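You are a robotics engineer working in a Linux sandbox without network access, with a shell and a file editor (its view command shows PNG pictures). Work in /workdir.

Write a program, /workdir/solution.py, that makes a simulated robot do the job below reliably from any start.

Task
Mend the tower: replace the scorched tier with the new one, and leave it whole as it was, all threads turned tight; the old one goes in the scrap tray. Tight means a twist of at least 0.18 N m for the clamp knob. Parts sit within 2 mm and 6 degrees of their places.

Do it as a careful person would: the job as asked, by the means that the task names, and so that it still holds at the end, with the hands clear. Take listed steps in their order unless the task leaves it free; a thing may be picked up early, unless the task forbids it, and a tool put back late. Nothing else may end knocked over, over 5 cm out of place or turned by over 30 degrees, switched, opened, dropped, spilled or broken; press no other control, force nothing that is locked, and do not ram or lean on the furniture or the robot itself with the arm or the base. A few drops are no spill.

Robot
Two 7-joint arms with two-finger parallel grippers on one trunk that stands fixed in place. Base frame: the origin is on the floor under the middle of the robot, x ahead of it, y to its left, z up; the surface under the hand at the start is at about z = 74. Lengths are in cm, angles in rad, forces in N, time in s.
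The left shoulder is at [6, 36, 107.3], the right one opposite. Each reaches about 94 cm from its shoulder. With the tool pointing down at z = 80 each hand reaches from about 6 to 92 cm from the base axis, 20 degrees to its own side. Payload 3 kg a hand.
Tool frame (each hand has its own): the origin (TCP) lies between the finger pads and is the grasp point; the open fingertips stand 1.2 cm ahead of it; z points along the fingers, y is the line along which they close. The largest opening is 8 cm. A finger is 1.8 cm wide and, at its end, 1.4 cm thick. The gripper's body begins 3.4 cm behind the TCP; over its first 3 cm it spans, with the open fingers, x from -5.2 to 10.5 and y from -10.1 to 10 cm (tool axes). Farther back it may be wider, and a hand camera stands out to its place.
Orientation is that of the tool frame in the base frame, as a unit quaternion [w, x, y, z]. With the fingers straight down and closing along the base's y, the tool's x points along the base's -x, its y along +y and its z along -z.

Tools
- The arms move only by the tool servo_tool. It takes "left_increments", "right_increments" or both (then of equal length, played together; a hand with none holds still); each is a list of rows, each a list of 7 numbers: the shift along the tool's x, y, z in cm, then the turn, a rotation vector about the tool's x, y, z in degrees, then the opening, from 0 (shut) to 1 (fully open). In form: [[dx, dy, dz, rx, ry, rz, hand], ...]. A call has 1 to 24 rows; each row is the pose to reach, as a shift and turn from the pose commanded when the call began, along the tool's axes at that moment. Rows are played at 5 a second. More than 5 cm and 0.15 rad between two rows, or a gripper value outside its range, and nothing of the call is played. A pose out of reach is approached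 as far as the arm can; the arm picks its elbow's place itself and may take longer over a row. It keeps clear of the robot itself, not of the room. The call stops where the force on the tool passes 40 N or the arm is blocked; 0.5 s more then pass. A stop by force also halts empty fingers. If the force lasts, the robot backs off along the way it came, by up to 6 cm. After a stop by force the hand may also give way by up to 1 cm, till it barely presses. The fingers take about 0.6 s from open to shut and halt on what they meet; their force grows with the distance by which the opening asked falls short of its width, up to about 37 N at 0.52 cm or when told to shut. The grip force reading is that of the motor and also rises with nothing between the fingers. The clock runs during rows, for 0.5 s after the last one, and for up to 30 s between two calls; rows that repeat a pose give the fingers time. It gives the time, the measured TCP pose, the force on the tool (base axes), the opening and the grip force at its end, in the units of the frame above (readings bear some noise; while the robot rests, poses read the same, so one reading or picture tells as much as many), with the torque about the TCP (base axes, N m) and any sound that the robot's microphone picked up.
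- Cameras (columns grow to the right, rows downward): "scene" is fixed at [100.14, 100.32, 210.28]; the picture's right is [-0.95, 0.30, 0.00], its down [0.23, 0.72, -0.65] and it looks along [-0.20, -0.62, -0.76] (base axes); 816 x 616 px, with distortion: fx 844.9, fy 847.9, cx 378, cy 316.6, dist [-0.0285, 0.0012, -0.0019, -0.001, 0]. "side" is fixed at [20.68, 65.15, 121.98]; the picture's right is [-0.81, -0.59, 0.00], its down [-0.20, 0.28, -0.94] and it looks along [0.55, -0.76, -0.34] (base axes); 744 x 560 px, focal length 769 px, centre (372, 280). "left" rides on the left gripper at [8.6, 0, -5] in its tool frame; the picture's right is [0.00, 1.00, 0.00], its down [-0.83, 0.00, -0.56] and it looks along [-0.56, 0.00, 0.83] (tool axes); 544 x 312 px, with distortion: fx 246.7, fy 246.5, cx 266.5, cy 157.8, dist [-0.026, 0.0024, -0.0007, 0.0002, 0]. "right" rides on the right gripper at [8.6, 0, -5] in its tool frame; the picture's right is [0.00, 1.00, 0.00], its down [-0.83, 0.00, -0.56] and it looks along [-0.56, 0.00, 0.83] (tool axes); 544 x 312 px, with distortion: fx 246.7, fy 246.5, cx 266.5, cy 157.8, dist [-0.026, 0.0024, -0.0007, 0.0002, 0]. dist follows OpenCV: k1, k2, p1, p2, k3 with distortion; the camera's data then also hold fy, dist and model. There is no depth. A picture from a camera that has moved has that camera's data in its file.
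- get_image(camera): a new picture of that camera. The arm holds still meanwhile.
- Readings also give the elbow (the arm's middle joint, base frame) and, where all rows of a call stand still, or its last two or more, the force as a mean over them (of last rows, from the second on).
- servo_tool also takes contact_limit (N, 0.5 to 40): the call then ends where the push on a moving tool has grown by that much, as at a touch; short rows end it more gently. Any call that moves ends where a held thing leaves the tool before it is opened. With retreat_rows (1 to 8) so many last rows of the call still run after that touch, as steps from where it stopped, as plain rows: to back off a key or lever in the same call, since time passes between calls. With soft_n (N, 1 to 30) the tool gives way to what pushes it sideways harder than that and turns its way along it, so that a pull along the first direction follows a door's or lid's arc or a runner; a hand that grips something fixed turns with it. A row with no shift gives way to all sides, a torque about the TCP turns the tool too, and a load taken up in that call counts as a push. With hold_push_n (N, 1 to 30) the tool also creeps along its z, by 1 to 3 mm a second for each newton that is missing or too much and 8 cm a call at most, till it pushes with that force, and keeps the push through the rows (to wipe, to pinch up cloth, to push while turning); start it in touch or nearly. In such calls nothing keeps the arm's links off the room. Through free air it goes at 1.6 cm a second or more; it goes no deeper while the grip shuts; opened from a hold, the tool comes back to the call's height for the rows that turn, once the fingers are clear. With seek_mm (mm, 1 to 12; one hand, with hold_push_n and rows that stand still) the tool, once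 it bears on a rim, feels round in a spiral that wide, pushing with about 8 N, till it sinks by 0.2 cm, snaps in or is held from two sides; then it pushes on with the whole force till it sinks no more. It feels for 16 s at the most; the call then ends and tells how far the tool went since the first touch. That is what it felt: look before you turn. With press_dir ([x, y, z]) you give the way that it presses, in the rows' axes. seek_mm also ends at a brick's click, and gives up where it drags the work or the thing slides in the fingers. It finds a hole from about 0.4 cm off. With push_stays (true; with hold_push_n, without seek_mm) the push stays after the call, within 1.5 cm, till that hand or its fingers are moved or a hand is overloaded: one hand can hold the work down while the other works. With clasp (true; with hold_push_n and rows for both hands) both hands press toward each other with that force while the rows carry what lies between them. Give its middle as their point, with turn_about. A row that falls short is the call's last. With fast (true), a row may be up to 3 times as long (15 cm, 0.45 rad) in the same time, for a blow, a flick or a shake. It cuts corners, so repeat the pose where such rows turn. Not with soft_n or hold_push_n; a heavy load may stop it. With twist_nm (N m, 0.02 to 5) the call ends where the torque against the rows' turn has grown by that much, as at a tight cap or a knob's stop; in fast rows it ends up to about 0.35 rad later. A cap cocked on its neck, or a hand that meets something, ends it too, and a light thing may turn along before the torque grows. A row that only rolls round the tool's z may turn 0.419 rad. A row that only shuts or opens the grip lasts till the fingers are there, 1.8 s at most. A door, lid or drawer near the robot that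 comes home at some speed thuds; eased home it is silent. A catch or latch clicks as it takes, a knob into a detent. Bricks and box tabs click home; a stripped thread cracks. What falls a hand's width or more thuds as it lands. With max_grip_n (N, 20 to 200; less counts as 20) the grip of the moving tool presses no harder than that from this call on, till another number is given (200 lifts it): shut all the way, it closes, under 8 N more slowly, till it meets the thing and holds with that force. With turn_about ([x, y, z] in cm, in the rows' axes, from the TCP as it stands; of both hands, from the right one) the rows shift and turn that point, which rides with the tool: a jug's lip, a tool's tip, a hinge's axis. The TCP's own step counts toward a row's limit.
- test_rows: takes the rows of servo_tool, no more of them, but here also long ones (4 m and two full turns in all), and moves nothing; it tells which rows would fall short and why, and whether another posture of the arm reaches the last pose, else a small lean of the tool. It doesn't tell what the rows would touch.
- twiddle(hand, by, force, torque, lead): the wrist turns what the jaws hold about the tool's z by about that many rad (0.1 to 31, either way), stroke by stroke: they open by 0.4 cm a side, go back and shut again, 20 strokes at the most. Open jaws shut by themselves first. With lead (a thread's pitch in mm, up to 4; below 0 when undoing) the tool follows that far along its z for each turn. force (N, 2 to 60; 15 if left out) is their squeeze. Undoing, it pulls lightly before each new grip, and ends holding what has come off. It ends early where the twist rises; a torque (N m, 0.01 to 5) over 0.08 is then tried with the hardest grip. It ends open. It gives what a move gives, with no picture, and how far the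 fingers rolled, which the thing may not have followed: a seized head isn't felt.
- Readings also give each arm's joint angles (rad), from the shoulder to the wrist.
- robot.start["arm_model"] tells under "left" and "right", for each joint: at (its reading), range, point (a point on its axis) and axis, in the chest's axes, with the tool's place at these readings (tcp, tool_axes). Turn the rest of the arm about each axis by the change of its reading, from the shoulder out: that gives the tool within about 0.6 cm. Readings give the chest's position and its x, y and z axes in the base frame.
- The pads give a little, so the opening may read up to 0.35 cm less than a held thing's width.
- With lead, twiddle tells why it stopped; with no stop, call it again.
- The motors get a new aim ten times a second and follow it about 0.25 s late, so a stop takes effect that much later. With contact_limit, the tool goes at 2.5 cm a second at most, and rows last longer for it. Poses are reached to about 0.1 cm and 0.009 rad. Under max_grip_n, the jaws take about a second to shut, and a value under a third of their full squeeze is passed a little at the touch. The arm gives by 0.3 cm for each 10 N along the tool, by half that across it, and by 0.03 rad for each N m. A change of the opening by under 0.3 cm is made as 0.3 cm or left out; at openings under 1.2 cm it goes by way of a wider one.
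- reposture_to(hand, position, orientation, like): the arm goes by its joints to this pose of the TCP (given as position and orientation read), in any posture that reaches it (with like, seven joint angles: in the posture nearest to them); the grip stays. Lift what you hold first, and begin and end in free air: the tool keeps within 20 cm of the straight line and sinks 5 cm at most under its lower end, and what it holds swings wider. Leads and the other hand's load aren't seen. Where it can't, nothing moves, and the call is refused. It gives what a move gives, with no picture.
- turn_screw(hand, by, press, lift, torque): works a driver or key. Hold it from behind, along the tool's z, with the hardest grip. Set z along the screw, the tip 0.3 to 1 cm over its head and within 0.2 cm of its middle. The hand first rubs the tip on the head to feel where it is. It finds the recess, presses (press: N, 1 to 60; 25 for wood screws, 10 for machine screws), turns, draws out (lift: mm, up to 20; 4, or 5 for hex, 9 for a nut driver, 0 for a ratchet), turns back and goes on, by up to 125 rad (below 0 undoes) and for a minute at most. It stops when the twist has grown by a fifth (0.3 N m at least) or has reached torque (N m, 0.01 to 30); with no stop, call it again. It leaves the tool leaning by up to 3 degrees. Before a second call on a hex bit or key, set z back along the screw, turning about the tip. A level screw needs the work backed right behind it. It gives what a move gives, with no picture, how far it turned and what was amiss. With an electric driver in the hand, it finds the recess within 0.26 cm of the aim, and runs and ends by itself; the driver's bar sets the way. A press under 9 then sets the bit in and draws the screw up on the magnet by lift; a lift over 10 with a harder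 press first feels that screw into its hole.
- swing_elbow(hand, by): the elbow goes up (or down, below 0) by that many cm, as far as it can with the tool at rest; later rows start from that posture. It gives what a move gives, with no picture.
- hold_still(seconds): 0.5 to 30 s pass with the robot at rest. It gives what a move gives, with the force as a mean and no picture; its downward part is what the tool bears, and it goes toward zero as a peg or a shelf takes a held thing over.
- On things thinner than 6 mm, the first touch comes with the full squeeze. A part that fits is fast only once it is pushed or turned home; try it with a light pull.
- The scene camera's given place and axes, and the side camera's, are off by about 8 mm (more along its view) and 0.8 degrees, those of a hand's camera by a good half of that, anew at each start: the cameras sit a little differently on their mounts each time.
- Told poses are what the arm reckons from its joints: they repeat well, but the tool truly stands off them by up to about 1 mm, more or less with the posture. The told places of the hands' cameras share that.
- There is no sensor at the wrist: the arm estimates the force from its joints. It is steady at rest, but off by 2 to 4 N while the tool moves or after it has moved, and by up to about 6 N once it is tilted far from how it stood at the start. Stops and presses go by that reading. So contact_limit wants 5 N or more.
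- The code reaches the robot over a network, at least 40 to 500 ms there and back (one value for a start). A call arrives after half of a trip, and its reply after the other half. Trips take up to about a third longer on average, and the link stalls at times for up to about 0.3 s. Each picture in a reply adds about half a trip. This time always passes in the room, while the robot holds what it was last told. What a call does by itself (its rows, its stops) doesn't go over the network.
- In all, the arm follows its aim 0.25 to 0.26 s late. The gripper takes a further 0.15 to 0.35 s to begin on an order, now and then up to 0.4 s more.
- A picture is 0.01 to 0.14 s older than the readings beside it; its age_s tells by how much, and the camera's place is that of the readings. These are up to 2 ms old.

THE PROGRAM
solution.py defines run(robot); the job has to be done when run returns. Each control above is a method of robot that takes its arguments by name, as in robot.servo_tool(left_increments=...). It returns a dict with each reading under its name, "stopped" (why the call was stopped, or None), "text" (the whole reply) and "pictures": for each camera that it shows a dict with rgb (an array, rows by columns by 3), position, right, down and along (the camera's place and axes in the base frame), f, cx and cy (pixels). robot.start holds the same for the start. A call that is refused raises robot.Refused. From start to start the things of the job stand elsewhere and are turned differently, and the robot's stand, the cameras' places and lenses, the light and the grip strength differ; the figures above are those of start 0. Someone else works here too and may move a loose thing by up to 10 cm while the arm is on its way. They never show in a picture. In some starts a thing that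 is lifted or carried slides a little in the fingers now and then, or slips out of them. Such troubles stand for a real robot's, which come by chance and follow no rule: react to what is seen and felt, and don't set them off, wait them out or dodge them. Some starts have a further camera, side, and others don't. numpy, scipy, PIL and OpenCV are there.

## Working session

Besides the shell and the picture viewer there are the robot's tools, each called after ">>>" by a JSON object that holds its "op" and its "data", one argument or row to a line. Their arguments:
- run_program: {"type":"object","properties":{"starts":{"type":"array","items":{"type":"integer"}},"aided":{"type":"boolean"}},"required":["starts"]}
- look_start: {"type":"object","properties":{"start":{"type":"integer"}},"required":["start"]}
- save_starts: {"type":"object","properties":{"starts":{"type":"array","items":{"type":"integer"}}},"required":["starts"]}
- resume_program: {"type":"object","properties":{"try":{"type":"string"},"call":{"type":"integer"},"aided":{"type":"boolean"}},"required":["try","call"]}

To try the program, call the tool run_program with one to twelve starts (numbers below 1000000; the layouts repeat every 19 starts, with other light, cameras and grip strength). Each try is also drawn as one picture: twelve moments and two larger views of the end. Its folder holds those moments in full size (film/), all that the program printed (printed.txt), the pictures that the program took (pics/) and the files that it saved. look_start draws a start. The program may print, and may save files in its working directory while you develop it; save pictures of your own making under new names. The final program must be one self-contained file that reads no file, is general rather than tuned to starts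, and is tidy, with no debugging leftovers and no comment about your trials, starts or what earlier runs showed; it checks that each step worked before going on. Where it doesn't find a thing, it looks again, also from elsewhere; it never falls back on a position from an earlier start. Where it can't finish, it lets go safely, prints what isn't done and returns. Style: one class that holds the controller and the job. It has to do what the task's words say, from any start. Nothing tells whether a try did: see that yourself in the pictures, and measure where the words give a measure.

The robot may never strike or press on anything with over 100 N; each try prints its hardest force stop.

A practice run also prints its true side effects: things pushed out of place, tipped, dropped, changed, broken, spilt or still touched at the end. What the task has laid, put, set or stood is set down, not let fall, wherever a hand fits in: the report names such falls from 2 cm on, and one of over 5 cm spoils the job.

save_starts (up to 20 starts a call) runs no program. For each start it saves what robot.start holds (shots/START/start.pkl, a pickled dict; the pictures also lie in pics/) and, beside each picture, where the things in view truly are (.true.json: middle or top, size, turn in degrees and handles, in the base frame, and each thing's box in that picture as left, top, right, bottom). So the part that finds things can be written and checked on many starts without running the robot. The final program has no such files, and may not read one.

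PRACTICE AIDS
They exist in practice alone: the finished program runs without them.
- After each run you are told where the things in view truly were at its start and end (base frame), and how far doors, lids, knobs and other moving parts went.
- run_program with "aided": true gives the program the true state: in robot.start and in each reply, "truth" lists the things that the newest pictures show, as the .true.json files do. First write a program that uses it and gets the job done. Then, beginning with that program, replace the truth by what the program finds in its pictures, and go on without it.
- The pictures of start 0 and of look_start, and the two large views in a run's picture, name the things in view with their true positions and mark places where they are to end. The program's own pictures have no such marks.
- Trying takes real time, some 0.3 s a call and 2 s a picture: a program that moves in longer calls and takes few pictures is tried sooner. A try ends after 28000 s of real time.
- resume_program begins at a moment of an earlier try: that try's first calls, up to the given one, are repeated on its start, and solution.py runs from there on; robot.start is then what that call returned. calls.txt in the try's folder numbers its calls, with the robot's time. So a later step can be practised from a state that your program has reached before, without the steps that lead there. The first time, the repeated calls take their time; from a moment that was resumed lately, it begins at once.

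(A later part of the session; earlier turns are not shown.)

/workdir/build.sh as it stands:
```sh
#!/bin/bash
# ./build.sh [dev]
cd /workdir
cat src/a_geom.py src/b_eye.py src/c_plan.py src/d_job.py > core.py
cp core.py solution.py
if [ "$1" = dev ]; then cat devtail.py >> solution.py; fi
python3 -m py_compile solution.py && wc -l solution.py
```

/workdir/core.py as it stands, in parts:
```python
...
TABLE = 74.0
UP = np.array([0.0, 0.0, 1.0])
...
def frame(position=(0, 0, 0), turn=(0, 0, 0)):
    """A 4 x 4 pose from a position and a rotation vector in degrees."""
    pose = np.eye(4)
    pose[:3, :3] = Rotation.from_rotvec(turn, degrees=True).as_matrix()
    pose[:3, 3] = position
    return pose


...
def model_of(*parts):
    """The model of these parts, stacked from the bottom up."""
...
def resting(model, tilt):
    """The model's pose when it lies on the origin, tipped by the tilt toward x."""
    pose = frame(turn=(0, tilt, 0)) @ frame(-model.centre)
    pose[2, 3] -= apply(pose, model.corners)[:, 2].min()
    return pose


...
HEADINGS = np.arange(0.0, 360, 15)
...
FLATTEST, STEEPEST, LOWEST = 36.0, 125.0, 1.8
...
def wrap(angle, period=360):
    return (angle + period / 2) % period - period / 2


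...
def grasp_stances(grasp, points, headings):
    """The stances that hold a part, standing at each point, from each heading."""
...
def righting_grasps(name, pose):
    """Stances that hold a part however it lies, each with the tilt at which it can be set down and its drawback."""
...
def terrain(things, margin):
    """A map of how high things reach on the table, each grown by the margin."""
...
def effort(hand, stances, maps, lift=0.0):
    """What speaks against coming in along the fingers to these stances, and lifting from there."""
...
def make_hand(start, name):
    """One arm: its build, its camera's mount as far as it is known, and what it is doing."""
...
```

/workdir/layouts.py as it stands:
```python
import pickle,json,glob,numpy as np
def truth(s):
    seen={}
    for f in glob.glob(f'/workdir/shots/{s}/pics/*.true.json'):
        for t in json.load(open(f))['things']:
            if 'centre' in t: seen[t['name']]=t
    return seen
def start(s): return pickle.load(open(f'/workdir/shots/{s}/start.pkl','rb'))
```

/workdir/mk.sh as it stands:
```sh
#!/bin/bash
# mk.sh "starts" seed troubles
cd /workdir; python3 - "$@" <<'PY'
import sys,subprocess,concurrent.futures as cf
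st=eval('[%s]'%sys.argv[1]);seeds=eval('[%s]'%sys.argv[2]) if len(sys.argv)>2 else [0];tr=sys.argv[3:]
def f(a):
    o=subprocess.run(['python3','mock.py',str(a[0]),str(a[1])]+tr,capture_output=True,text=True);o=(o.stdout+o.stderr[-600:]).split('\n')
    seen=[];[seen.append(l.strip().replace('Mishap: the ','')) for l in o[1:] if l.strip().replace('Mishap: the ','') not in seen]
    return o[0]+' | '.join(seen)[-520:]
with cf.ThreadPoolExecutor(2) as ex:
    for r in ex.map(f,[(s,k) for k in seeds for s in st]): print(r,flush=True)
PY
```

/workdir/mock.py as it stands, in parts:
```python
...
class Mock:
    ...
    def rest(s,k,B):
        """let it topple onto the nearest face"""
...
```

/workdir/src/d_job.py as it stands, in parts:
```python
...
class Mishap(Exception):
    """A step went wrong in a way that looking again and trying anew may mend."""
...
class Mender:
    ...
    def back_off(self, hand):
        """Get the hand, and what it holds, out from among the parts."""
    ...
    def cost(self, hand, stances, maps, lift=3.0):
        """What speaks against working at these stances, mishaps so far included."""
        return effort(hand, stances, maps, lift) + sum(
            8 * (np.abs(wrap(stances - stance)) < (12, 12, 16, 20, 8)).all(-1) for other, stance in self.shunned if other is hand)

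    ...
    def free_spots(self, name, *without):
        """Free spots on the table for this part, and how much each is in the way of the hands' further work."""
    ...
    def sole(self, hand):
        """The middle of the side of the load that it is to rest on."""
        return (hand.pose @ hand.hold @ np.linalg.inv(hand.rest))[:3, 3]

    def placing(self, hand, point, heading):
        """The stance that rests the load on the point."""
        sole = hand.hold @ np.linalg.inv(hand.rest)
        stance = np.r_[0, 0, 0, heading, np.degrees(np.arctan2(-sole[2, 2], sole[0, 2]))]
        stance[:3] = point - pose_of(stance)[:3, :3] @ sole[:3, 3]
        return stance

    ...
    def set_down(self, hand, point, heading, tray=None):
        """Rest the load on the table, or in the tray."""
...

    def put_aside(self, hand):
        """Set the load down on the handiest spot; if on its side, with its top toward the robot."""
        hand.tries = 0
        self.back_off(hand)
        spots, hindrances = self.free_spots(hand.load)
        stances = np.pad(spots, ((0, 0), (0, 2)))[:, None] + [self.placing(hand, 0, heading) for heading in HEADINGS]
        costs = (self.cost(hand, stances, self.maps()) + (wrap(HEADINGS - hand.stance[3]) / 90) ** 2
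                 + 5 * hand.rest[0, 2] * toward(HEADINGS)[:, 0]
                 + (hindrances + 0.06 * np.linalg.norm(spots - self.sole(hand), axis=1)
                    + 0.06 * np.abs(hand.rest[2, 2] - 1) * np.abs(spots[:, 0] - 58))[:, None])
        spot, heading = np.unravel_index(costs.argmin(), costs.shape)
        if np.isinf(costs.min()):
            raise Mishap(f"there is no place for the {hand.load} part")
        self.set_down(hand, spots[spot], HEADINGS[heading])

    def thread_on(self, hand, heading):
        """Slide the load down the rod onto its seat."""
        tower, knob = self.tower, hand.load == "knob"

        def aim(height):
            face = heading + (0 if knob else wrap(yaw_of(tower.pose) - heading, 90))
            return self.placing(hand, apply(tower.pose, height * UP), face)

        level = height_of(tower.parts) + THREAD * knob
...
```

```bash
cd /workdir; for s in 10 11; do echo == $s; grep -E "STEP|plan|pick|MISHAP|identify" mk/${s}_1/log.txt | sed -n '20,60p' | cut -c1-230; done
```

```text
== 10
  152 MISHAP the charger part slipped out of the left hand
  152 STEP call 74 ['fo', 'sc', 'so'] ['new', 'knob', 'lid'] cpu 26 real 26
  172  identify v024 ['foot [-0.  0.  0.] y-0 e0.1', 'tray [ 0.11  0.05 -0.  ] y0 e0.2', 'new [ 0.07 -0.01 -0.  ] y-0 e0.2', 'leaf [ 0.05  0.24 -0.  ] y0 e0.2', 'knob [-0. -0. -0.] y43 e0.2', 'lid [-0.01 -0.   -0.  ] y0 e0.2'] mis
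  172 STEP call 83 ['fo', 'sc', 'so', 'ch'] ['new', 'knob', 'lid'] cpu 40 real 40
  172  plan charger left (90, 2.1) from 12 to spot [52. -9.] 15
  172  pick charger left [63.73  6.25 85.3  11.97 90.  ] tilt 0
  181 STEP call 92 ['fo', 'sc', 'so'] ['new', 'knob', 'lid'] cpu 43 real 43
  181  plan charger left (90, 2.1) from 12 to spot [52. -9.] 15
  191 STEP call 99 ['fo', 'sc', 'so'] ['new', 'knob', 'lid', 'charger'] cpu 44 real 44
  191  plan socket left (30, 2.7) from -78 to spot [64. 27.] -75
  191  pick socket left [ 63.52   7.23  82.3  281.94  30.  ] tilt 0
  209 STEP call 109 ['fo', 'sc'] ['new', 'knob', 'lid', 'charger'] cpu 46 real 47
  209  plan socket left (30, 2.7) from -78 to spot [64. 27.] -75
  219 STEP call 116 ['fo', 'sc'] ['new', 'knob', 'lid', 'charger', 'socket'] cpu 48 real 48
  219  plan scorched left (30, 2.7) from -78 to spot [46. 27.] -75
  219  pick scorched left [ 63.53   7.23  78.7  281.63  30.  ] tilt 0
  233 STEP call 126 ['fo'] ['new', 'knob', 'lid', 'charger', 'socket'] cpu 50 real 51
  233  plan scorched left (30, 2.7) from -78 to spot [46. 27.] -75
  244 STEP call 133 ['fo'] ['new', 'knob', 'lid', 'charger', 'socket', 'scorched'] cpu 52 real 52
  244  plan scorched right (90, 2.7) from -165 to tray [ 74.61 -15.95] -180
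  244  pick scorched right [ 46.01  27.    76.7  195.23  90.  ] tilt 0
  266 STEP call 146 ['fo'] ['new', 'knob', 'lid', 'charger', 'socket'] cpu 54 real 54
  266  plan scorched right (90, 2.7) from -165 to tray [ 74.61 -15.95] -180
  282 STEP call 156 ['fo'] ['new', 'knob', 'lid', 'charger', 'socket', 'scorched'] cpu 55 real 56
  282  plan new left (30, 2.7) from 46 to foot [63.73  6.25] 12
  282  pick new left [63.12 -8.59 76.7  45.67 30.  ] tilt 0
  300 STEP call 168 ['fo'] ['knob', 'lid', 'charger', 'socket', 'scorched'] cpu 57 real 58
  300  plan new left (30, 2.7) from 46 to foot [63.71  6.24] 12
  317 STEP call 178 ['fo', 'ne'] ['knob', 'lid', 'charger', 'socket', 'scorched'] cpu 60 real 60
  317  plan socket left (40, 2.9) from -86 to foot [63.74  6.25] -78
  317  pick socket left [ 59.73  33.21  76.9  274.05  40.  ] tilt 0
  334 STEP call 188 ['fo', 'ne'] ['knob', 'lid', 'charger', 'scorched'] cpu 61 real 62
  334  plan socket left (40, 2.9) from -86 to foot [63.74  6.25] -78
  336 MISHAP the socket part slipped out of the left hand
  336 STEP call 189 ['fo', 'ne'] ['knob', 'lid', 'charger', 'scorched'] cpu 62 real 62
  349  identify v057 ['foot [ 0.01  0.   -0.01] y-0 e0.2', 'tray [0.03 0.03 0.  ] y0 e0.2', 'leaf [ 0.03 -0.03  0.  ] y0 e0.2', 'knob [-0.03  0.06 -0.  ] y44 e0.2', 'lid [ 0.02 -0.05  0.  ] y-0 e0.2', 'char [ 0.02 -0.04  0.  ] y-0
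  349 STEP call 195 ['fo', 'ne'] ['knob', 'lid', 'charger', 'scorched', 'socket'] cpu 73 real 74
  349  pick socket left [ 62.26  18.58  76.4  -89.13  36.  ] tilt -90
  366 STEP call 205 ['fo', 'ne'] ['knob', 'lid', 'charger', 'scorched'] cpu 75 real 75
  382 STEP call 213 ['fo', 'ne'] ['knob', 'lid', 'charger', 'scorched', 'socket'] cpu 76 real 76
  382  pick socket left [ 58.64  33.    76.9  180.12  80.5 ] tilt 90
== 11
  160  identify v024 ['foot [-0.01 -0.    0.  ] y-1 e0.1', 'new [-0.08 -0.01 -0.  ] y-1 e0.2', 'tray [-0.15 -0.08 -0.  ] y-0 e0.2', 'leaf [ 0.03 -0.14  0.  ] y0 e1.5', 'knob [-0.01 -0.    0.  ] y-23 e0.2', 'lid [0.01 0.01 0.  ] y-
  160 STEP call 78 ['fo', 'sc', 'so'] ['new', 'knob', 'lid', 'charger'] cpu 37 real 36
  160  pick charger left [ 45.21  24.17  75.8   19.02 125.  ] tilt 90
  182 STEP call 92 ['fo', 'sc', 'so'] ['new', 'knob', 'lid'] cpu 38 real 38
  198 STEP call 101 ['fo', 'sc', 'so'] ['new', 'knob', 'lid', 'charger'] cpu 39 real 39
  198  pick charger left [ 55.01  32.99  76.8  164.91  80.5 ] tilt 90
  211 STEP call 112 ['fo', 'sc', 'so'] ['new', 'knob', 'lid'] cpu 41 real 40
  219 STEP call 119 ['fo', 'sc', 'so'] ['new', 'knob', 'lid', 'charger'] cpu 42 real 42
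  219  pick charger left [ 57.97  33.    76.8  179.78  80.5 ] tilt 90
  227 STEP call 128 ['fo', 'sc', 'so'] ['new', 'knob', 'lid'] cpu 43 real 43
  235 STEP call 135 ['fo', 'sc', 'so'] ['new', 'knob', 'lid', 'charger'] cpu 44 real 44
  235  pick charger left [ 58.01  33.    76.8  180.04  80.5 ] tilt 90
  243 STEP call 143 ['fo', 'sc', 'so'] ['new', 'knob', 'lid'] cpu 46 real 45
  250 STEP call 150 ['fo', 'sc', 'so'] ['new', 'knob', 'lid', 'charger'] cpu 47 real 46
  250  pick charger left [ 58.    33.    76.8  179.93  80.5 ] tilt 90
  258 STEP call 158 ['fo', 'sc', 'so'] ['new', 'knob', 'lid'] cpu 48 real 47
  265 STEP call 165 ['fo', 'sc', 'so'] ['new', 'knob', 'lid', 'charger'] cpu 49 real 49
  265  pick charger left [ 58.01  33.    76.8  180.11  80.5 ] tilt 90
  273 STEP call 173 ['fo', 'sc', 'so'] ['new', 'knob', 'lid'] cpu 50 real 50
  281 STEP call 180 ['fo', 'sc', 'so'] ['new', 'knob', 'lid', 'charger'] cpu 51 real 51
  281  pick charger left [ 58.01  33.    76.8  180.01  80.5 ] tilt 90
  288 STEP call 188 ['fo', 'sc', 'so'] ['new', 'knob', 'lid'] cpu 52 real 52
  296 STEP call 195 ['fo', 'sc', 'so'] ['new', 'knob', 'lid', 'charger'] cpu 53 real 53
  296  pick charger left [ 58.    33.    76.8  179.92  80.5 ] tilt 90
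  303 STEP call 203 ['fo', 'sc', 'so'] ['new', 'knob', 'lid'] cpu 55 real 54
  311 STEP call 210 ['fo', 'sc', 'so'] ['new', 'knob', 'lid', 'charger'] cpu 55 real 55
  311  pick charger left [ 58.01  33.    76.8  180.01  80.5 ] tilt 90
  318 MISHAP the charger part slipped out of the left hand
  318 STEP call 217 ['fo', 'sc', 'so'] ['new', 'knob', 'lid'] cpu 56 real 56
  332  identify v069 ['foot [-0.03 -0.02  0.  ] y-1 e0.2', 'new [-0.08 -0.01 -0.  ] y-1 e0.2', 'tray [-0.15 -0.08 -0.  ] y-0 e0.2', 'leaf [ 0.03 -0.14  0.  ] y0 e1.5', 'knob [-0.01 -0.    0.  ] y-23 e0.2', 'lid [-0.04 -0.03  0.  ]
  332 STEP call 225 ['fo', 'sc', 'so'] ['new', 'knob', 'lid', 'charger'] cpu 68 real 68
  332  pick charger left [ 57.58  33.47  76.8  170.08  80.5 ] tilt 90
  345 STEP call 234 ['fo', 'sc', 'so'] ['new', 'knob', 'lid'] cpu 69 real 69
  353 STEP call 241 ['fo', 'sc', 'so'] ['new', 'knob', 'lid', 'charger'] cpu 70 real 70
  353  pick charger left [ 58.   33.   76.8 180.   80.5] tilt 90
  360 STEP call 249 ['fo', 'sc', 'so'] ['new', 'knob', 'lid'] cpu 71 real 71
  369 STEP call 257 ['fo', 'sc', 'so'] ['new', 'knob', 'lid', 'charger'] cpu 72 real 72
  369  pick charger left [ 58.14  33.    76.8  179.92  80.5 ] tilt 90
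  376 STEP call 265 ['fo', 'sc', 'so'] ['new', 'knob', 'lid'] cpu 74 real 73
  384 STEP call 272 ['fo', 'sc', 'so'] ['new', 'knob', 'lid', 'charger'] cpu 75 real 74
  384  pick charger left [ 58.    33.    76.8  180.16  80.5 ] tilt 90
```

```bash
cd /workdir; cat mock.py | head -150
```

```text
"""kinematic mock: python3 mock.py start[,start..] [seed] [troubles]"""
import sys,os,time,pickle,io,contextlib
os.environ['OMP_NUM_THREADS']=os.environ['OPENBLAS_NUM_THREADS']='1'
exec(open('/workdir/core.py').read());exec(open('/workdir/devtail.py').read())
cv2.setNumThreads(1)
from layouts import truth,start
SAVE=bool(os.environ.get("SAVE"));DROP=int(os.environ.get("DROP",0))
ORDER=('foot','scorched','new','socket','charger','lid','knob')
LOGS=np.log(np.array([60,100,82])+10.)
def colour(t):
    m=np.array([LOGS.mean(),LOGS[0]-LOGS[1],LOGS[2]-LOGS[1]])+t;g=m[0]-(m[1]+m[2])/3
    return np.clip(np.exp([g+m[1],g,g+m[2]])-10,0,255)
PAL=np.array([colour(t[:3]) for t in TONES]+[[120,120,120]])
KT=66
class Refused(Exception): pass
class Mock:
    Refused=Refused
    def __init__(s,n,seed,trouble):
        s.rng=rng=np.random.default_rng(n+1000*seed);st=start(n);tr={**truth((n+19)%38),**truth(n)};s.trouble=trouble
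        s.t=0;s.ev=[];s.P={};s.st=st;s.thread=6.0;s.tight=True;s.calls=0;s.firm=0;s.moved=0;s.slips=0
        j=rng.uniform(-1,1,(3,3))*(3,3,180)*(seed>0 and 'j' in trouble)
        for k,v in NAMES.items():
            t=tr.get(v)
            if k=='leaflet':
                t=t or dict(centre=[100,15,0],yaw=-90)
                s.P[k]=frame([*t['centre'][:2],74],(t['yaw']+90)*UP)@frame((-9.65,0,0))
            else:
                t=t or dict(centre=[43,2.7],foot_top_z=[74],yaw=10)
                d=j[0]*(0,0,1) if k not in('new','tray') else j[1]*(.5,.5,1) if k=='new' else j[2]*0
                s.P[k]=frame([t['centre'][0]+d[0],t['centre'][1]+d[1],round(t['foot_top_z'][0],1)],(t['yaw']+d[2])*UP)
        s.P0=dict(s.P);s.rod=['scorched','socket','charger','lid','knob']
        s.H={}
        for h in('left','right'):
            a=make_hand(st,h);a.q=np.array(st[h+'_joint angles']);a.T=forward(a,a.q)[0];a.o=8.01;a.held={};a.on=False
            a.err=frame(rng.normal(0,1,3)*(.15,.15,.35),rng.normal(0,.25,3));s.H[h]=a
            p=st['pictures'][h];c=frame(p['position']);c[:3,:3]=np.c_[p['right'],p['down'],p['along']]
            c[:3,:3]=Rotation.from_matrix(c[:3,:3]).as_matrix();a.cam=np.linalg.inv(a.T)@c
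            v=make_view(p,np.eye(4),0,[]);v.pose=np.eye(4)
            a.rays=rays_through(v,np.indices(v.size[::-1])[::-1].reshape(2,-1).T.astype(float))
        s.start=dict(s.reply(),arm_model=st['arm_model'],pictures={h:s.picture(h) for h in s.H})
    def event(s,m):
        if not s.ev or s.ev[-1][1]!=m: s.ev.append((round(s.t),m))
    def picture(s,h):
        a=s.H[h];c=a.T@a.cam;tc=c@a.err;R=a.rays@tc[:3,:3].T
        sc=[(model_of(k),T) for k,T in s.P.items()]+[(finger_model(),a.T@frame(turn=t*UP)@frame((0,a.o/2,0))) for t in(0,180)]
        d,p=cast(sc,tc[:3,3],R)
        g=tc[:3,3]+R*((74-tc[2,3])/np.minimum(R[:,2],-1e-6))[:,None]
        p[(p==MAT)&((g[:,0]>110)|(g[:,0]<32)|(g[:,1]<-55)|(g[:,1]>90))]=WHITE
        im=cv2.GaussianBlur(PAL[p].reshape(312,544,3).astype(np.float32),(0,0),.7)+s.rng.normal(0,2,(312,544,3))
        return dict(s.st['pictures'][h],rgb=im.clip(0,255).astype(np.uint8),position=c[:3,3],right=c[:3,0],down=c[:3,1],along=c[:3,2])
    def truth(s):
        return [dict(name=NAMES[k],centre=apply(T,model_of(k).centre).round(2).tolist(),yaw=round(yaw_of(T)),tilt=round(np.degrees(np.arccos(min(1,T[2,2]))))) for k,T in s.P.items()]
    def reply(s,stopped=None):
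        r={'time':s.t,'stopped':stopped,'text':'','chest position':s.st['chest position'],'truth':s.truth()}
        for h,a in s.H.items():
            r.update({h+'_position':a.T[:3,3].round(2).tolist(),h+'_orientation':np.roll(Rotation.from_matrix(a.T[:3,:3]).as_quat(),1).round(3).tolist(),h+'_opening':round(a.o,2),h+'_ft_force':[0,0,0],h+'_torque':[0,0,0],h+'_joint angles':a.q.round(3).tolist(),h+'_elbow':forward(a,a.q)[1][3].tolist()})
        return r
    def get_image(s,camera):
        s.t+=.4;return dict(pictures={camera:s.picture(camera)},truth=s.truth(),time=s.t)
    def ik(s,a,T):
        q=a.q.copy()
        for _ in range(30):
            P,pts,ax=forward(a,q);e=np.r_[(T[:3,3]-P[:3,3])/30,Rotation.from_matrix(T[:3,:3]@P[:3,:3].T).as_rotvec()]
            if abs(e).max()<.002: return q
            J=np.c_[np.cross(ax,P[:3,3]-pts)/30,ax].T;d=J.T@np.linalg.solve(J@J.T+3e-4*np.eye(6),e)
            q2=np.clip(q+d*min(1,.3/abs(d).max()),*a.ranges.T)
            if (q2==a.ranges.T).any(): s.event('joint limit %s %s'%(a.name,np.flatnonzero((q2==a.ranges.T).any(0))+1))
            q=q2
    def seat(s,k):
        return 76+height_of(s.rod)+(.6-.1*s.thread if k=='knob' else 0)
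    def floor(s,T,k=None):
        l=apply(np.linalg.inv(s.P['tray']),apply(T,1.5*UP))
        return 74.4 if abs(l[0])<7.5 and abs(l[1])<6 else 74
    def collide(s,a):
        pts=hand_points(a.T);pts[:6]=apply(a.T,np.r_[box((-1,1),(-a.o/2-1.4,a.o/2+1.4),[1.2]),box([0],(-a.o/2-2.5,a.o/2+2.5),[-1.8])])
        _,J,_=forward(a,a.q);arm=J[4]+np.linspace(0,.6,4)[:,None]*(J[3]-J[4])-6*UP
        pts=np.vstack([pts,arm]);n=len(pts)
        if a.held and not a.on: pts=np.vstack([pts]+[apply(s.P[k],model_of(k).corners[::3]*(.97,.97,.9)+.15*UP) for k in a.held])
        if pts[:n,2].min()<74: s.event('HIT table '+a.name)
        if pts[:,1].min()<-52 or J[3,1]<-40.5: s.event('HIT wall')
        for k,T in s.P.items():
            if k in a.held: continue
            l=apply(np.linalg.inv(T),pts)
            for pl,*_ in model_of(k).solids:
                i=np.flatnonzero((l@pl[:,:3].T+pl[:,3]).max(1)<-.05)
                if k=='tray': i=i[(abs(l[i,:2])>(6.5,5)).any(1)]
                if len(i): s.event('HIT %s by %s %s'%(k,a.name,'load' if i[0]>=n else 'arm' if i[0]>=n-4 else 'hand'))
        for b in s.H.values():
            if b is not a:
                Jb=forward(b,b.q)[1];o=np.vstack([hand_points(b.T),Jb[3:]])
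                if np.linalg.norm(np.r_[pts[:n],J[3:]][:,None]-o,axis=2).min()<4: s.event('HIT other arm')
    def go(s,a,T):
        """-> None ok, 'contact', 'short'"""
        if a.held:
            k=next(iter(a.held));B=T@a.held[k];old=s.P[k];d=np.linalg.norm(B[:2,3]-s.P['foot'][:2,3])
            if k=='knob' and a.on and B[2,3]>76+height_of(s.rod)+.6-.1*s.thread+.25 and s.thread>0: return 'contact'
            if k=='knob' and a.on and B[2,3]<76+height_of(s.rod)+.8:
                s.thread=np.clip(s.thread-wrap(np.degrees(np.arctan2(B[1,0],B[0,0])-np.arctan2(old[1,0],old[0,0])))/360,0,6)
                s.tight&=s.thread>=6
                if s.tight: s.firm+=abs(wrap(np.degrees(np.arctan2(B[1,0],B[0,0])-np.arctan2(old[1,0],old[0,0]))))
            if B[2,3]>88: a.on=False
            elif d<2.7 and not a.on:
                if d>.17: return 'contact'
                a.on=True
            if a.on and d>.45: s.event('ROD BENT');return 'contact'
            if a.on and k!='knob' and B[2,3]<min(old[2,3],s.seat(k)+.5) and abs(wrap(yaw_of(B)-yaw_of(s.P['foot']),90))>3: return 'contact'
            if B[2,3]<old[2,3] and (B[2,3]<s.seat(k)-.45*(k=='knob' and s.thread>0)-.08 if a.on else apply(B,model_of(k).corners)[:,2].min()<s.floor(B)-.08): return 'contact'
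        q=s.ik(a,T)
        if q is None: return 'short'
        a.q,a.T=q,T
        for k,Hd in a.held.items(): s.P[k]=T@Hd
    def rest(s,k,B):
        """let it topple onto the nearest face"""
        ax=[B[:3,2],-B[:3,2]]
        if k=='knob':
            r=unit(np.cross(np.cross(B[:3,2],UP),B[:3,2]));ax.append(unit(r*np.sin(np.radians(KT))+B[:3,2]*np.cos(np.radians(KT))))
        else: ax+=[sg*B[:3,i]*(.9 if k!='lid' else .5) for i in(0,1) for sg in(1,-1)]
        v=unit(max(ax,key=lambda v:v[2]));c=apply(B,model_of(k).centre)
        R=np.eye(4);R[:3,:3]=Rotation.align_vectors([UP],[v])[0].as_matrix()
        N=frame(c)@R@frame(-c)@B;N[2,3]-=apply(N,model_of(k).corners)[:,2].min()-s.floor(N)
        return N,np.degrees(np.arccos(min(1,v[2])))
    def drop(s,a,slip=False):
        k=next(iter(a.held));B=s.P[k];fall=B[2,3]-s.seat(k) if a.on else apply(B,model_of(k).corners)[:,2].min()-s.floor(B)
        if fall>1 and not slip: s.event('FALL %s %.1f'%(k,fall))
        if a.on: N=frame([*s.P['foot'][:2,3],s.seat(k)],(yaw_of(B) if k=='knob' else yaw_of(B)+wrap(yaw_of(s.P['foot'])-yaw_of(B),90))*UP);s.rod.append(k)
        elif slip:
            for i in range(200):
                N=frame([*B[:2,3]+s.rng.normal(0,(.6+i/30)*max(fall,.1)**.5,2),0],s.rng.normal(0,20)*UP)@frame((0,0,B[2,3]))@frame(-B[:3,3])@B
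                if 't' in s.trouble and fall>2: N=frame(N[:3,3],s.rng.uniform(0,360)*UP)@frame(turn=(s.rng.choice([0,90,90,180] if k!='lid' else [0,180]),0,0))
                N=s.rest(k,N)[0];c=apply(N,model_of(k).centre)
                if all(np.linalg.norm(c[:2]-apply(s.P[o],model_of(o).centre)[:2])>(10.5 if o in('foot','tray') else 7) for o in s.P if o not in(k,'leaflet')) and c[0]<s.P['leaflet'][0,3]-4: break
            s.event('(lies tilt %d)'%np.degrees(np.arccos(np.clip(N[2,2],-1,1))))
        else:
            N,t=s.rest(k,B)
            if t>8: s.event('set down askew %s %d'%(k,t))
        s.P[k]=N;a.held={};a.on=False
    def grip(s,a,o):
        if a.held and o>a.w: s.drop(a)
        if not a.held and o<a.o:
            for k in ORDER[:0:-1]:
                w=2.9 if k=='knob' else 5.37;m=model_of(k)
                l=apply(np.linalg.inv(s.P[k])@a.T,box((-.7,0,.7),(-.6,.6) if k!='knob' else(-.5,.5),(-.5,.3,1.0)))
                if o<w and any(((l@pl[:,:3].T+pl[:,3]).max(1)<0).any() for pl,*_ in m.solids):
                    a.on=k in s.rod;a.w=w
                    if a.on and k!=s.rod[-1]: s.event('GRIP under '+k)
                    off=(np.linalg.inv(a.T)@s.P[k]@np.r_[m.centre,1])[1];y=abs(a.T[:3,1]@s.P[k][:3,:3])
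                    if abs(off)>.35: s.event('off-centre grip %s %.2f'%(k,off))
                    skew=np.degrees(np.arcsin(y[2]) if k=='knob' else np.arccos(min(1,y[:2].max())))
                    if skew>4: s.event('askew grip %s %d'%(k,skew))
                    a.held={k:frame((0,-off*(not a.on),0))@np.linalg.inv(a.T)@s.P[k]}
```

```bash
cd /workdir; cat > t8.py <<'E'
exec(open('core.py').read())
from layouts import start
st=start(11)
hands=[make_hand(st,n) for n in ('left','right')]
maps=[terrain([],m) for m in (.5,1.5,3.5)]
np.set_printoptions(precision=1,suppress=True,linewidth=200)
for name in ('charger',):
  for x in (46,52,58,64,70):
    for y in (0,15,33):
      row=[]
      for h in range(0,360,30):
        pose=frame((x,y,TABLE),h*UP)@resting(model_of(name),90)
        s,t,d=map(np.array,zip(*righting_grasps(name,pose)))
        c=d+[effort(hd,s,maps,3.0) for hd in hands]
        row.append(c[:,t==0].min())
      print(x,y,np.array(row))
E
python3 t8.py
```

```text
46 0 [0.  0.  0.  0.  0.  0.  0.2 0.  0.  0.  0.  0. ]
46 15 [0.  0.  0.  0.  0.5 0.  0.  0.  0.  0.  0.  0. ]
46 33 [0.  0.  1.1 2.2 1.1 3.4 0.7 1.  0.  0.  0.  0. ]
52 0 [0.  0.  0.  0.  0.  0.  0.3 0.  0.  0.  0.  0. ]
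52 15 [0.  0.  0.  0.  0.7 0.  0.  0.  0.  0.  0.  0. ]
52 33 [0.  0.  1.1 2.2 1.1 3.2 2.  1.  0.  0.  0.  0. ]
58 0 [0.3 0.  0.  0.  0.  0.  0.3 0.  0.  0.  0.  0. ]
58 15 [0.  0.  0.  0.  0.3 0.1 0.  0.  0.  0.  0.  0.4]
58 33 [0.  0.  1.1 2.2 1.1 2.8 inf 0.9 0.  0.  0.  0. ]
64 0 [5.9 0.6 0.  0.  0.1 0.  0.3 0.  0.1 0.  0.  0.6]
64 15 [0.3 0.  0.  0.  0.1 0.8 0.  0.  0.  0.  1.1 1. ]
64 33 [0.1 0.  1.1 2.2 1.1 2.4 inf 0.7 0.  0.  0.  1.4]
70 0 [inf inf 0.5 0.  0.8 0.  0.9 0.  0.8 0.  0.5 inf]
70 15 [inf 1.3 0.  0.  0.  3.  0.4 0.  0.  0.9 inf inf]
70 33 [1.8 0.7 1.9 2.2 1.1 1.8 3.  0.4 0.  0.  1.5 3.7]
```

```bash
cd /workdir; python3 - <<'E'
p='src/d_job.py';s=open(p).read()
a=s.index('    def put_aside(self, hand):');b=s.index('    def thread_on(self, hand, heading):')
s=s[:a]+'''    def put_aside(self, hand):
        """Set the load down on the handiest spot; if not upright, so that it can be taken again to be righted."""
        hand.tries = 0
        self.back_off(hand)
        (spots, hindrances), maps = self.free_spots(hand.load), self.maps()
        stances = np.pad(spots, ((0, 0), (0, 2)))[:, None] + [self.placing(hand, 0, heading) for heading in HEADINGS]
        costs = (self.cost(hand, stances, maps) + (wrap(HEADINGS - hand.stance[3]) / 90) ** 2
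                 + (hindrances + 0.06 * np.linalg.norm(spots - self.sole(hand), axis=1))[:, None])
        if hand.rest[2, 2] < 0.5:
            tops = HEADINGS + 180 * (hand.rest[0, 2] < -0.5)
            regrasps = [grasp_stances((STEEPEST, 2.4), spots, tops), grasp_stances((FLATTEST, 2.4), spots, tops + 180)]
            costs += 2 * np.min([self.cost(other, np.array(regrasps), maps) for other in self.hands], (0, 1)).clip(0, 15)
        spot, heading = np.unravel_index(costs.argmin(), costs.shape)
        if np.isinf(costs.min()):
            raise Mishap(f"there is no place for the {hand.load} part")
        self.set_down(hand, spots[spot], HEADINGS[heading])

'''+s[b:]
open(p,'w').write(s)
E
./build.sh dev; ./mk.sh "10,11,1,12" "1" jmsdt
```

```text
1655 solution.py
10 1 OK  [(95, '(moved foot)'), (152, '(slip charger)'), (271, '(slide)'), (302, '(moved socket)'), (336, '(slip socket)'), (336, '(lies tilt 180)'), (370, '(slide)')] foot part has been moved. | charger part slipped out of the left hand. | socket part slipped out of the left hand. | The tower is mended. | robot 663 s, real 91 s, calls 352 | 
11 1 FAIL [(93, '(moved new)'), (122, '(slide)'), (148, '(slip charger)'), (148, '(lies tilt 180)')] going. | left hand did not get where it was going. | Not done: the scorched tier is not in the tray; the tower is not put together with the new tier; the knob is not tight. | robot 204 s, real 38 s, calls 108 | 
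1 1 OK  [(85, '(slip knob)'), (85, '(lies tilt 180)'), (125, '(slip knob)'), (125, '(lies tilt 0)'), (155, '(slide)'), (325, '(moved knob)'), (337, '(slide)'), (354, '(moved lid)'), (417, '(slide)'), (435, '(seek 0.18)')] knob part slipped out of the left hand. | The tower is mended. | robot 548 s, real 75 s, calls 288 | 
12 1 OK  [(115, '(moved tray)'), (344, '(slip lid)'), (344, '(lies tilt 180)'), (432, 'HIT table left')] lid part slipped out of the left hand. | The tower is mended. | robot 601 s, real 83 s, calls 341 | 
```

```bash
cd /workdir; awk '$1>=155' mk/11_1/log.txt | cut -c1-260 | head -70
```

```text
  155    #75 servo r 16  [45.98, 23.99, 94.0] F [0, 0, 0] T0.00 o 4.62 q [1.0, 0.7, -0.0, 1.4, 0.0, 1.0, -0.8] e-14  
  159    #77 servo r 16  [45.98, 23.99, 94.0] F [0, 0, 0] T0.00 o 4.62 q [1.2, 0.7, -0.3, 1.4, 0.2, 1.1, 0.8] e-12  
  160  identify v024 ['foot [-0.01 -0.    0.  ] y-1 e0.1', 'new [-0.08 -0.01 -0.  ] y-1 e0.2', 'tray [-0.15 -0.08 -0.  ] y-0 e0.2', 'leaf [ 0.03 -0.14  0.  ] y0 e1.5', 'knob [-0.01 -0.    0.  ] y-23 e0.2', 'lid [0.01 0.01 0.  ] y-0 e0.2', 'char [ 0. -0. -0.] y
  160 STEP call 78 ['fo', 'sc', 'so'] ['new', 'knob', 'lid', 'charger'] cpu 31 real 31
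  160  pick charger left [ 45.21  24.17  75.8   19.02 125.  ] tilt 90
  162    #79 servo r 8  [44.38, 1.15, 105.71] F [0, 0, 0] T0.00 o 4.62 q [1.2, -0.0, -0.4, 2.1, -0.0, 1.0, 0.2] e-31  
  164    #80 repos r 0  [44.38, 1.16, 105.74] F [0, 0, 0] T0.00 o 4.62 q [0.8, -0.0, 0.0, 2.1, -0.0, 1.0, 0.2] e-31  
  166    #81 servo r 4  [43.64, -9.6, 111.01] F [0, 0, 0] T0.00 o 4.62 q [0.7, -0.3, -0.1, 2.3, -0.0, 1.1, -0.1] e-37  
  168    #82 repos r 0  [43.64, -9.6, 111.02] F [0, 0, 0] T0.00 o 4.62 q [0.2, -0.3, 0.4, 2.3, 0.1, 1.2, -0.3] e-33  
  170    #83 servo r 8  [41.99, -33.0, 122.0] F [0, 0, 0] T0.00 o 4.62 q [0.1, -0.6, -0.0, 2.3, -0.0, 1.5, -1.2] e-38  
  171    #84 servo l 1  [44.01, 42.02, 117.99] F [0, 0, 0] T0.00 o 8.0 q [-0.2, -0.6, -0.0, 2.3, -0.0, 1.4, -1.4] e35  
  175    #85 servo l 16  [50.91, 26.13, 84.41] F [0, 0, 0] T0.00 o 8.0 q [0.2, 0.4, -0.1, 2.1, 0.3, 1.2, -2.9] e33  
  176   look v025 [ 51.  26.  84.  19. 125.] | lid [0.01 0.01 0.  ] y-0 n110 s1.00 e0.19; char [ 0. -0.  0.] y0 tilt179/180 n111 s0.99 e0.16*
  177    #87 servo l 4  [47.66, 25.02, 79.48] F [0, 0, 0] T0.00 o 8.0 q [0.2, 0.5, -0.1, 2.2, 0.4, 1.1, -2.9] e32  
  178   look v026 [ 48.  25.  79.  19. 125.] | lid [0.01 0.01 0.  ] y-0 n75 s1.00 e0.25; char [-0.01 -0.    0.  ] y-0 tilt179/180 n108 s1.00 e0.15*
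  179    #89 servo l 2 {'contact_limit': 12} [45.19, 24.17, 75.8] F [0, 0, 0] T0.00 o 8.0 q [0.2, 0.5, -0.0, 2.3, 0.4, 0.9, -2.9] e31  
  180    #90 servo l 1  [45.19, 24.17, 75.8] F [0, 0, 0] T0.00 o 5.37 q [0.2, 0.5, -0.0, 2.3, 0.4, 0.9, -2.9] e31  
  181    #91 servo l 4  [45.19, 24.17, 78.8] F [0, 0, 0] T0.00 o 5.37 q [0.2, 0.4, -0.0, 2.3, 0.4, 1.0, -2.9] e31  
  182   look v027 [ 45.  24.  79.  19. 125.] | HOLD n58 s0.88 d[ 0.01 -0.   -0.04] r[-0.2 -0.1 -0.1] char [-0.02 -0.01  0.  ] y-0 tilt179/180; lid [0.01 0.01 0.  ] y-0 n43 s1.00 e0.36
  182 STEP call 92 ['fo', 'sc', 'so'] ['new', 'knob', 'lid'] cpu 32 real 32
  186    #93 servo l 15  [45.75, 23.75, 79.2] F [0, 0, 0] T0.00 o 5.37 q [2.0, 1.2, -1.0, 2.7, 0.4, 0.1, -1.6] e5  
  186   look v028 [46. 24. 79. 45. 35.] | HOLD n44 s1.00 d[ 0.02 -0.01 -0.03] r[-0.4 -0.1 -0. ] char [-0.   -0.   -0.01] y-0 tilt89/90; foot [-0.04 -0.01  0.  ] y-1 n73 s1.00 e0.16*; knob [-0.01 -0.    0.  ] y-23 n15 s1.00 e0.26
  187    #95 servo l 1  [45.76, 23.76, 78.49] F [0, 0, 0] T0.00 o 5.37 q [2.0, 1.2, -1.0, 2.7, 0.4, 0.1, -1.6] e5  
  189    #96 servo l 5 {'contact_limit': 7} [45.76, 23.76, 76.66] F [0, 0, 0] T0.00 o 5.37 q [1.9, 1.2, -0.9, 2.7, 0.4, 0.1, -1.5] e4 the force on the tool changed by as much as was asked 
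  189   lowered gap -0.04 char [ 0.01 -0.   -0.02] y-0 tilt90/90
  190    #97 servo l 1  [45.76, 23.76, 76.66] F [0, 0, 0] T0.00 o 7.17 q [1.9, 1.2, -0.9, 2.7, 0.4, 0.1, -1.5] e4  
  192    #98 servo l 6  [39.68, 17.68, 82.69] F [0, 0, 0] T0.00 o 7.17 q [2.4, 1.1, -1.1, 2.7, 0.4, 0.4, -1.5] e10  
  192   look v029 [40. 18. 83. 45. 35.] | foot [-0.03 -0.03  0.  ] y-1 n152 s1.00 e0.16*; lid [-0.03  0.    0.  ] y0 n71 s1.00 e0.15*; char [ 0.01  0.   -0.  ] y-0 tilt89/90 n111 s1.00 e0.13*
  192 STEP call 99 ['fo', 'sc', 'so'] ['new', 'knob', 'lid', 'charger'] cpu 34 real 33
  192  pick charger left [ 46.23  24.22  76.7  404.86 125.  ] tilt 0
  193    #100 servo l 1  [39.68, 17.68, 82.69] F [0, 0, 0] T0.00 o 8.0 q [2.4, 1.1, -1.1, 2.7, 0.4, 0.4, -1.5] e10  
  197    #101 servo l 15  [50.49, 28.47, 85.32] F [0, 0, 0] T0.00 o 8.0 q [2.3, -0.5, -2.3, 2.3, 0.1, 1.0, -2.4] e46  
  197   look v030 [ 50.  28.  85.  45. 125.] | foot [-0.03 -0.03  0.  ] y-1 n89 s1.00 e0.20; lid [-0.03  0.    0.  ] y0 n114 s1.00 e0.23; char [-0.01 -0.01 -0.  ] y-0 tilt89/90 n175 s0.99 e0.16*
  199    #103 servo l 4  [48.04, 26.03, 80.39] F [0, 0, 0] T0.00 o 8.0 q [2.4, -0.6, -2.3, 2.3, 0.1, 0.8, -2.4] e47  
  199   look v031 [ 48.  26.  80.  45. 125.] | foot [-0.03 -0.03  0.  ] y-1 n36 s1.00 e0.63; lid [-0.03  0.    0.  ] y0 n107 s1.00 e0.25; char [-0.   -0.01  0.  ] y-0 tilt89/90 n148 s0.98 e0.13*
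  201    #105 servo l 2 {'contact_limit': 12} [46.22, 24.21, 76.71] F [0, 0, 0] T0.00 o 8.0 q [2.5, -0.6, -2.4, 2.4, 0.0, 0.7, -2.3] e47  
  202    #106 servo l 1  [46.22, 24.21, 76.71] F [0, 0, 0] T0.00 o 5.37 q [2.5, -0.6, -2.4, 2.4, 0.0, 0.7, -2.3] e47  
  203    #107 servo l 4  [46.22, 24.21, 79.71] F [0, 0, 0] T0.00 o 5.37 q [2.4, -0.6, -2.3, 2.4, 0.1, 0.8, -2.4] e46  
  204   look v032 [ 46.  24.  80.  45. 125.] | HOLD n89 s0.96 d[-0.01 -0.   -0.05] r[-0.  -0.7 -0. ] char [-0.01 -0.01  0.  ] y-0 tilt89/90; lid [-0.03  0.    0.  ] y0 n106 s1.00 e0.21
  204 STEP call 108 ['fo', 'sc', 'so'] ['new', 'knob', 'lid'] cpu 35 real 35
  204 MISHAP the left hand did not get where it was going
  204 STEP call 108 ['fo', 'sc', 'so'] ['new', 'knob', 'lid'] cpu 35 real 35
  204 MISHAP the left hand did not get where it was going
  204 STEP call 108 ['fo', 'sc', 'so'] ['new', 'knob', 'lid'] cpu 35 real 35
  204 MISHAP the left hand did not get where it was going
  204 STEP call 108 ['fo', 'sc', 'so'] ['new', 'knob', 'lid'] cpu 36 real 35
  204 MISHAP the left hand did not get where it was going
  204 STEP call 108 ['fo', 'sc', 'so'] ['new', 'knob', 'lid'] cpu 36 real 36
  204 MISHAP the left hand did not get where it was going
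  204 STEP call 108 ['fo', 'sc', 'so'] ['new', 'knob', 'lid'] cpu 36 real 36
  204 MISHAP the left hand did not get where it was going
  204 STEP call 108 ['fo', 'sc', 'so'] ['new', 'knob', 'lid'] cpu 36 real 36
  204 MISHAP the left hand did not get where it was going
```

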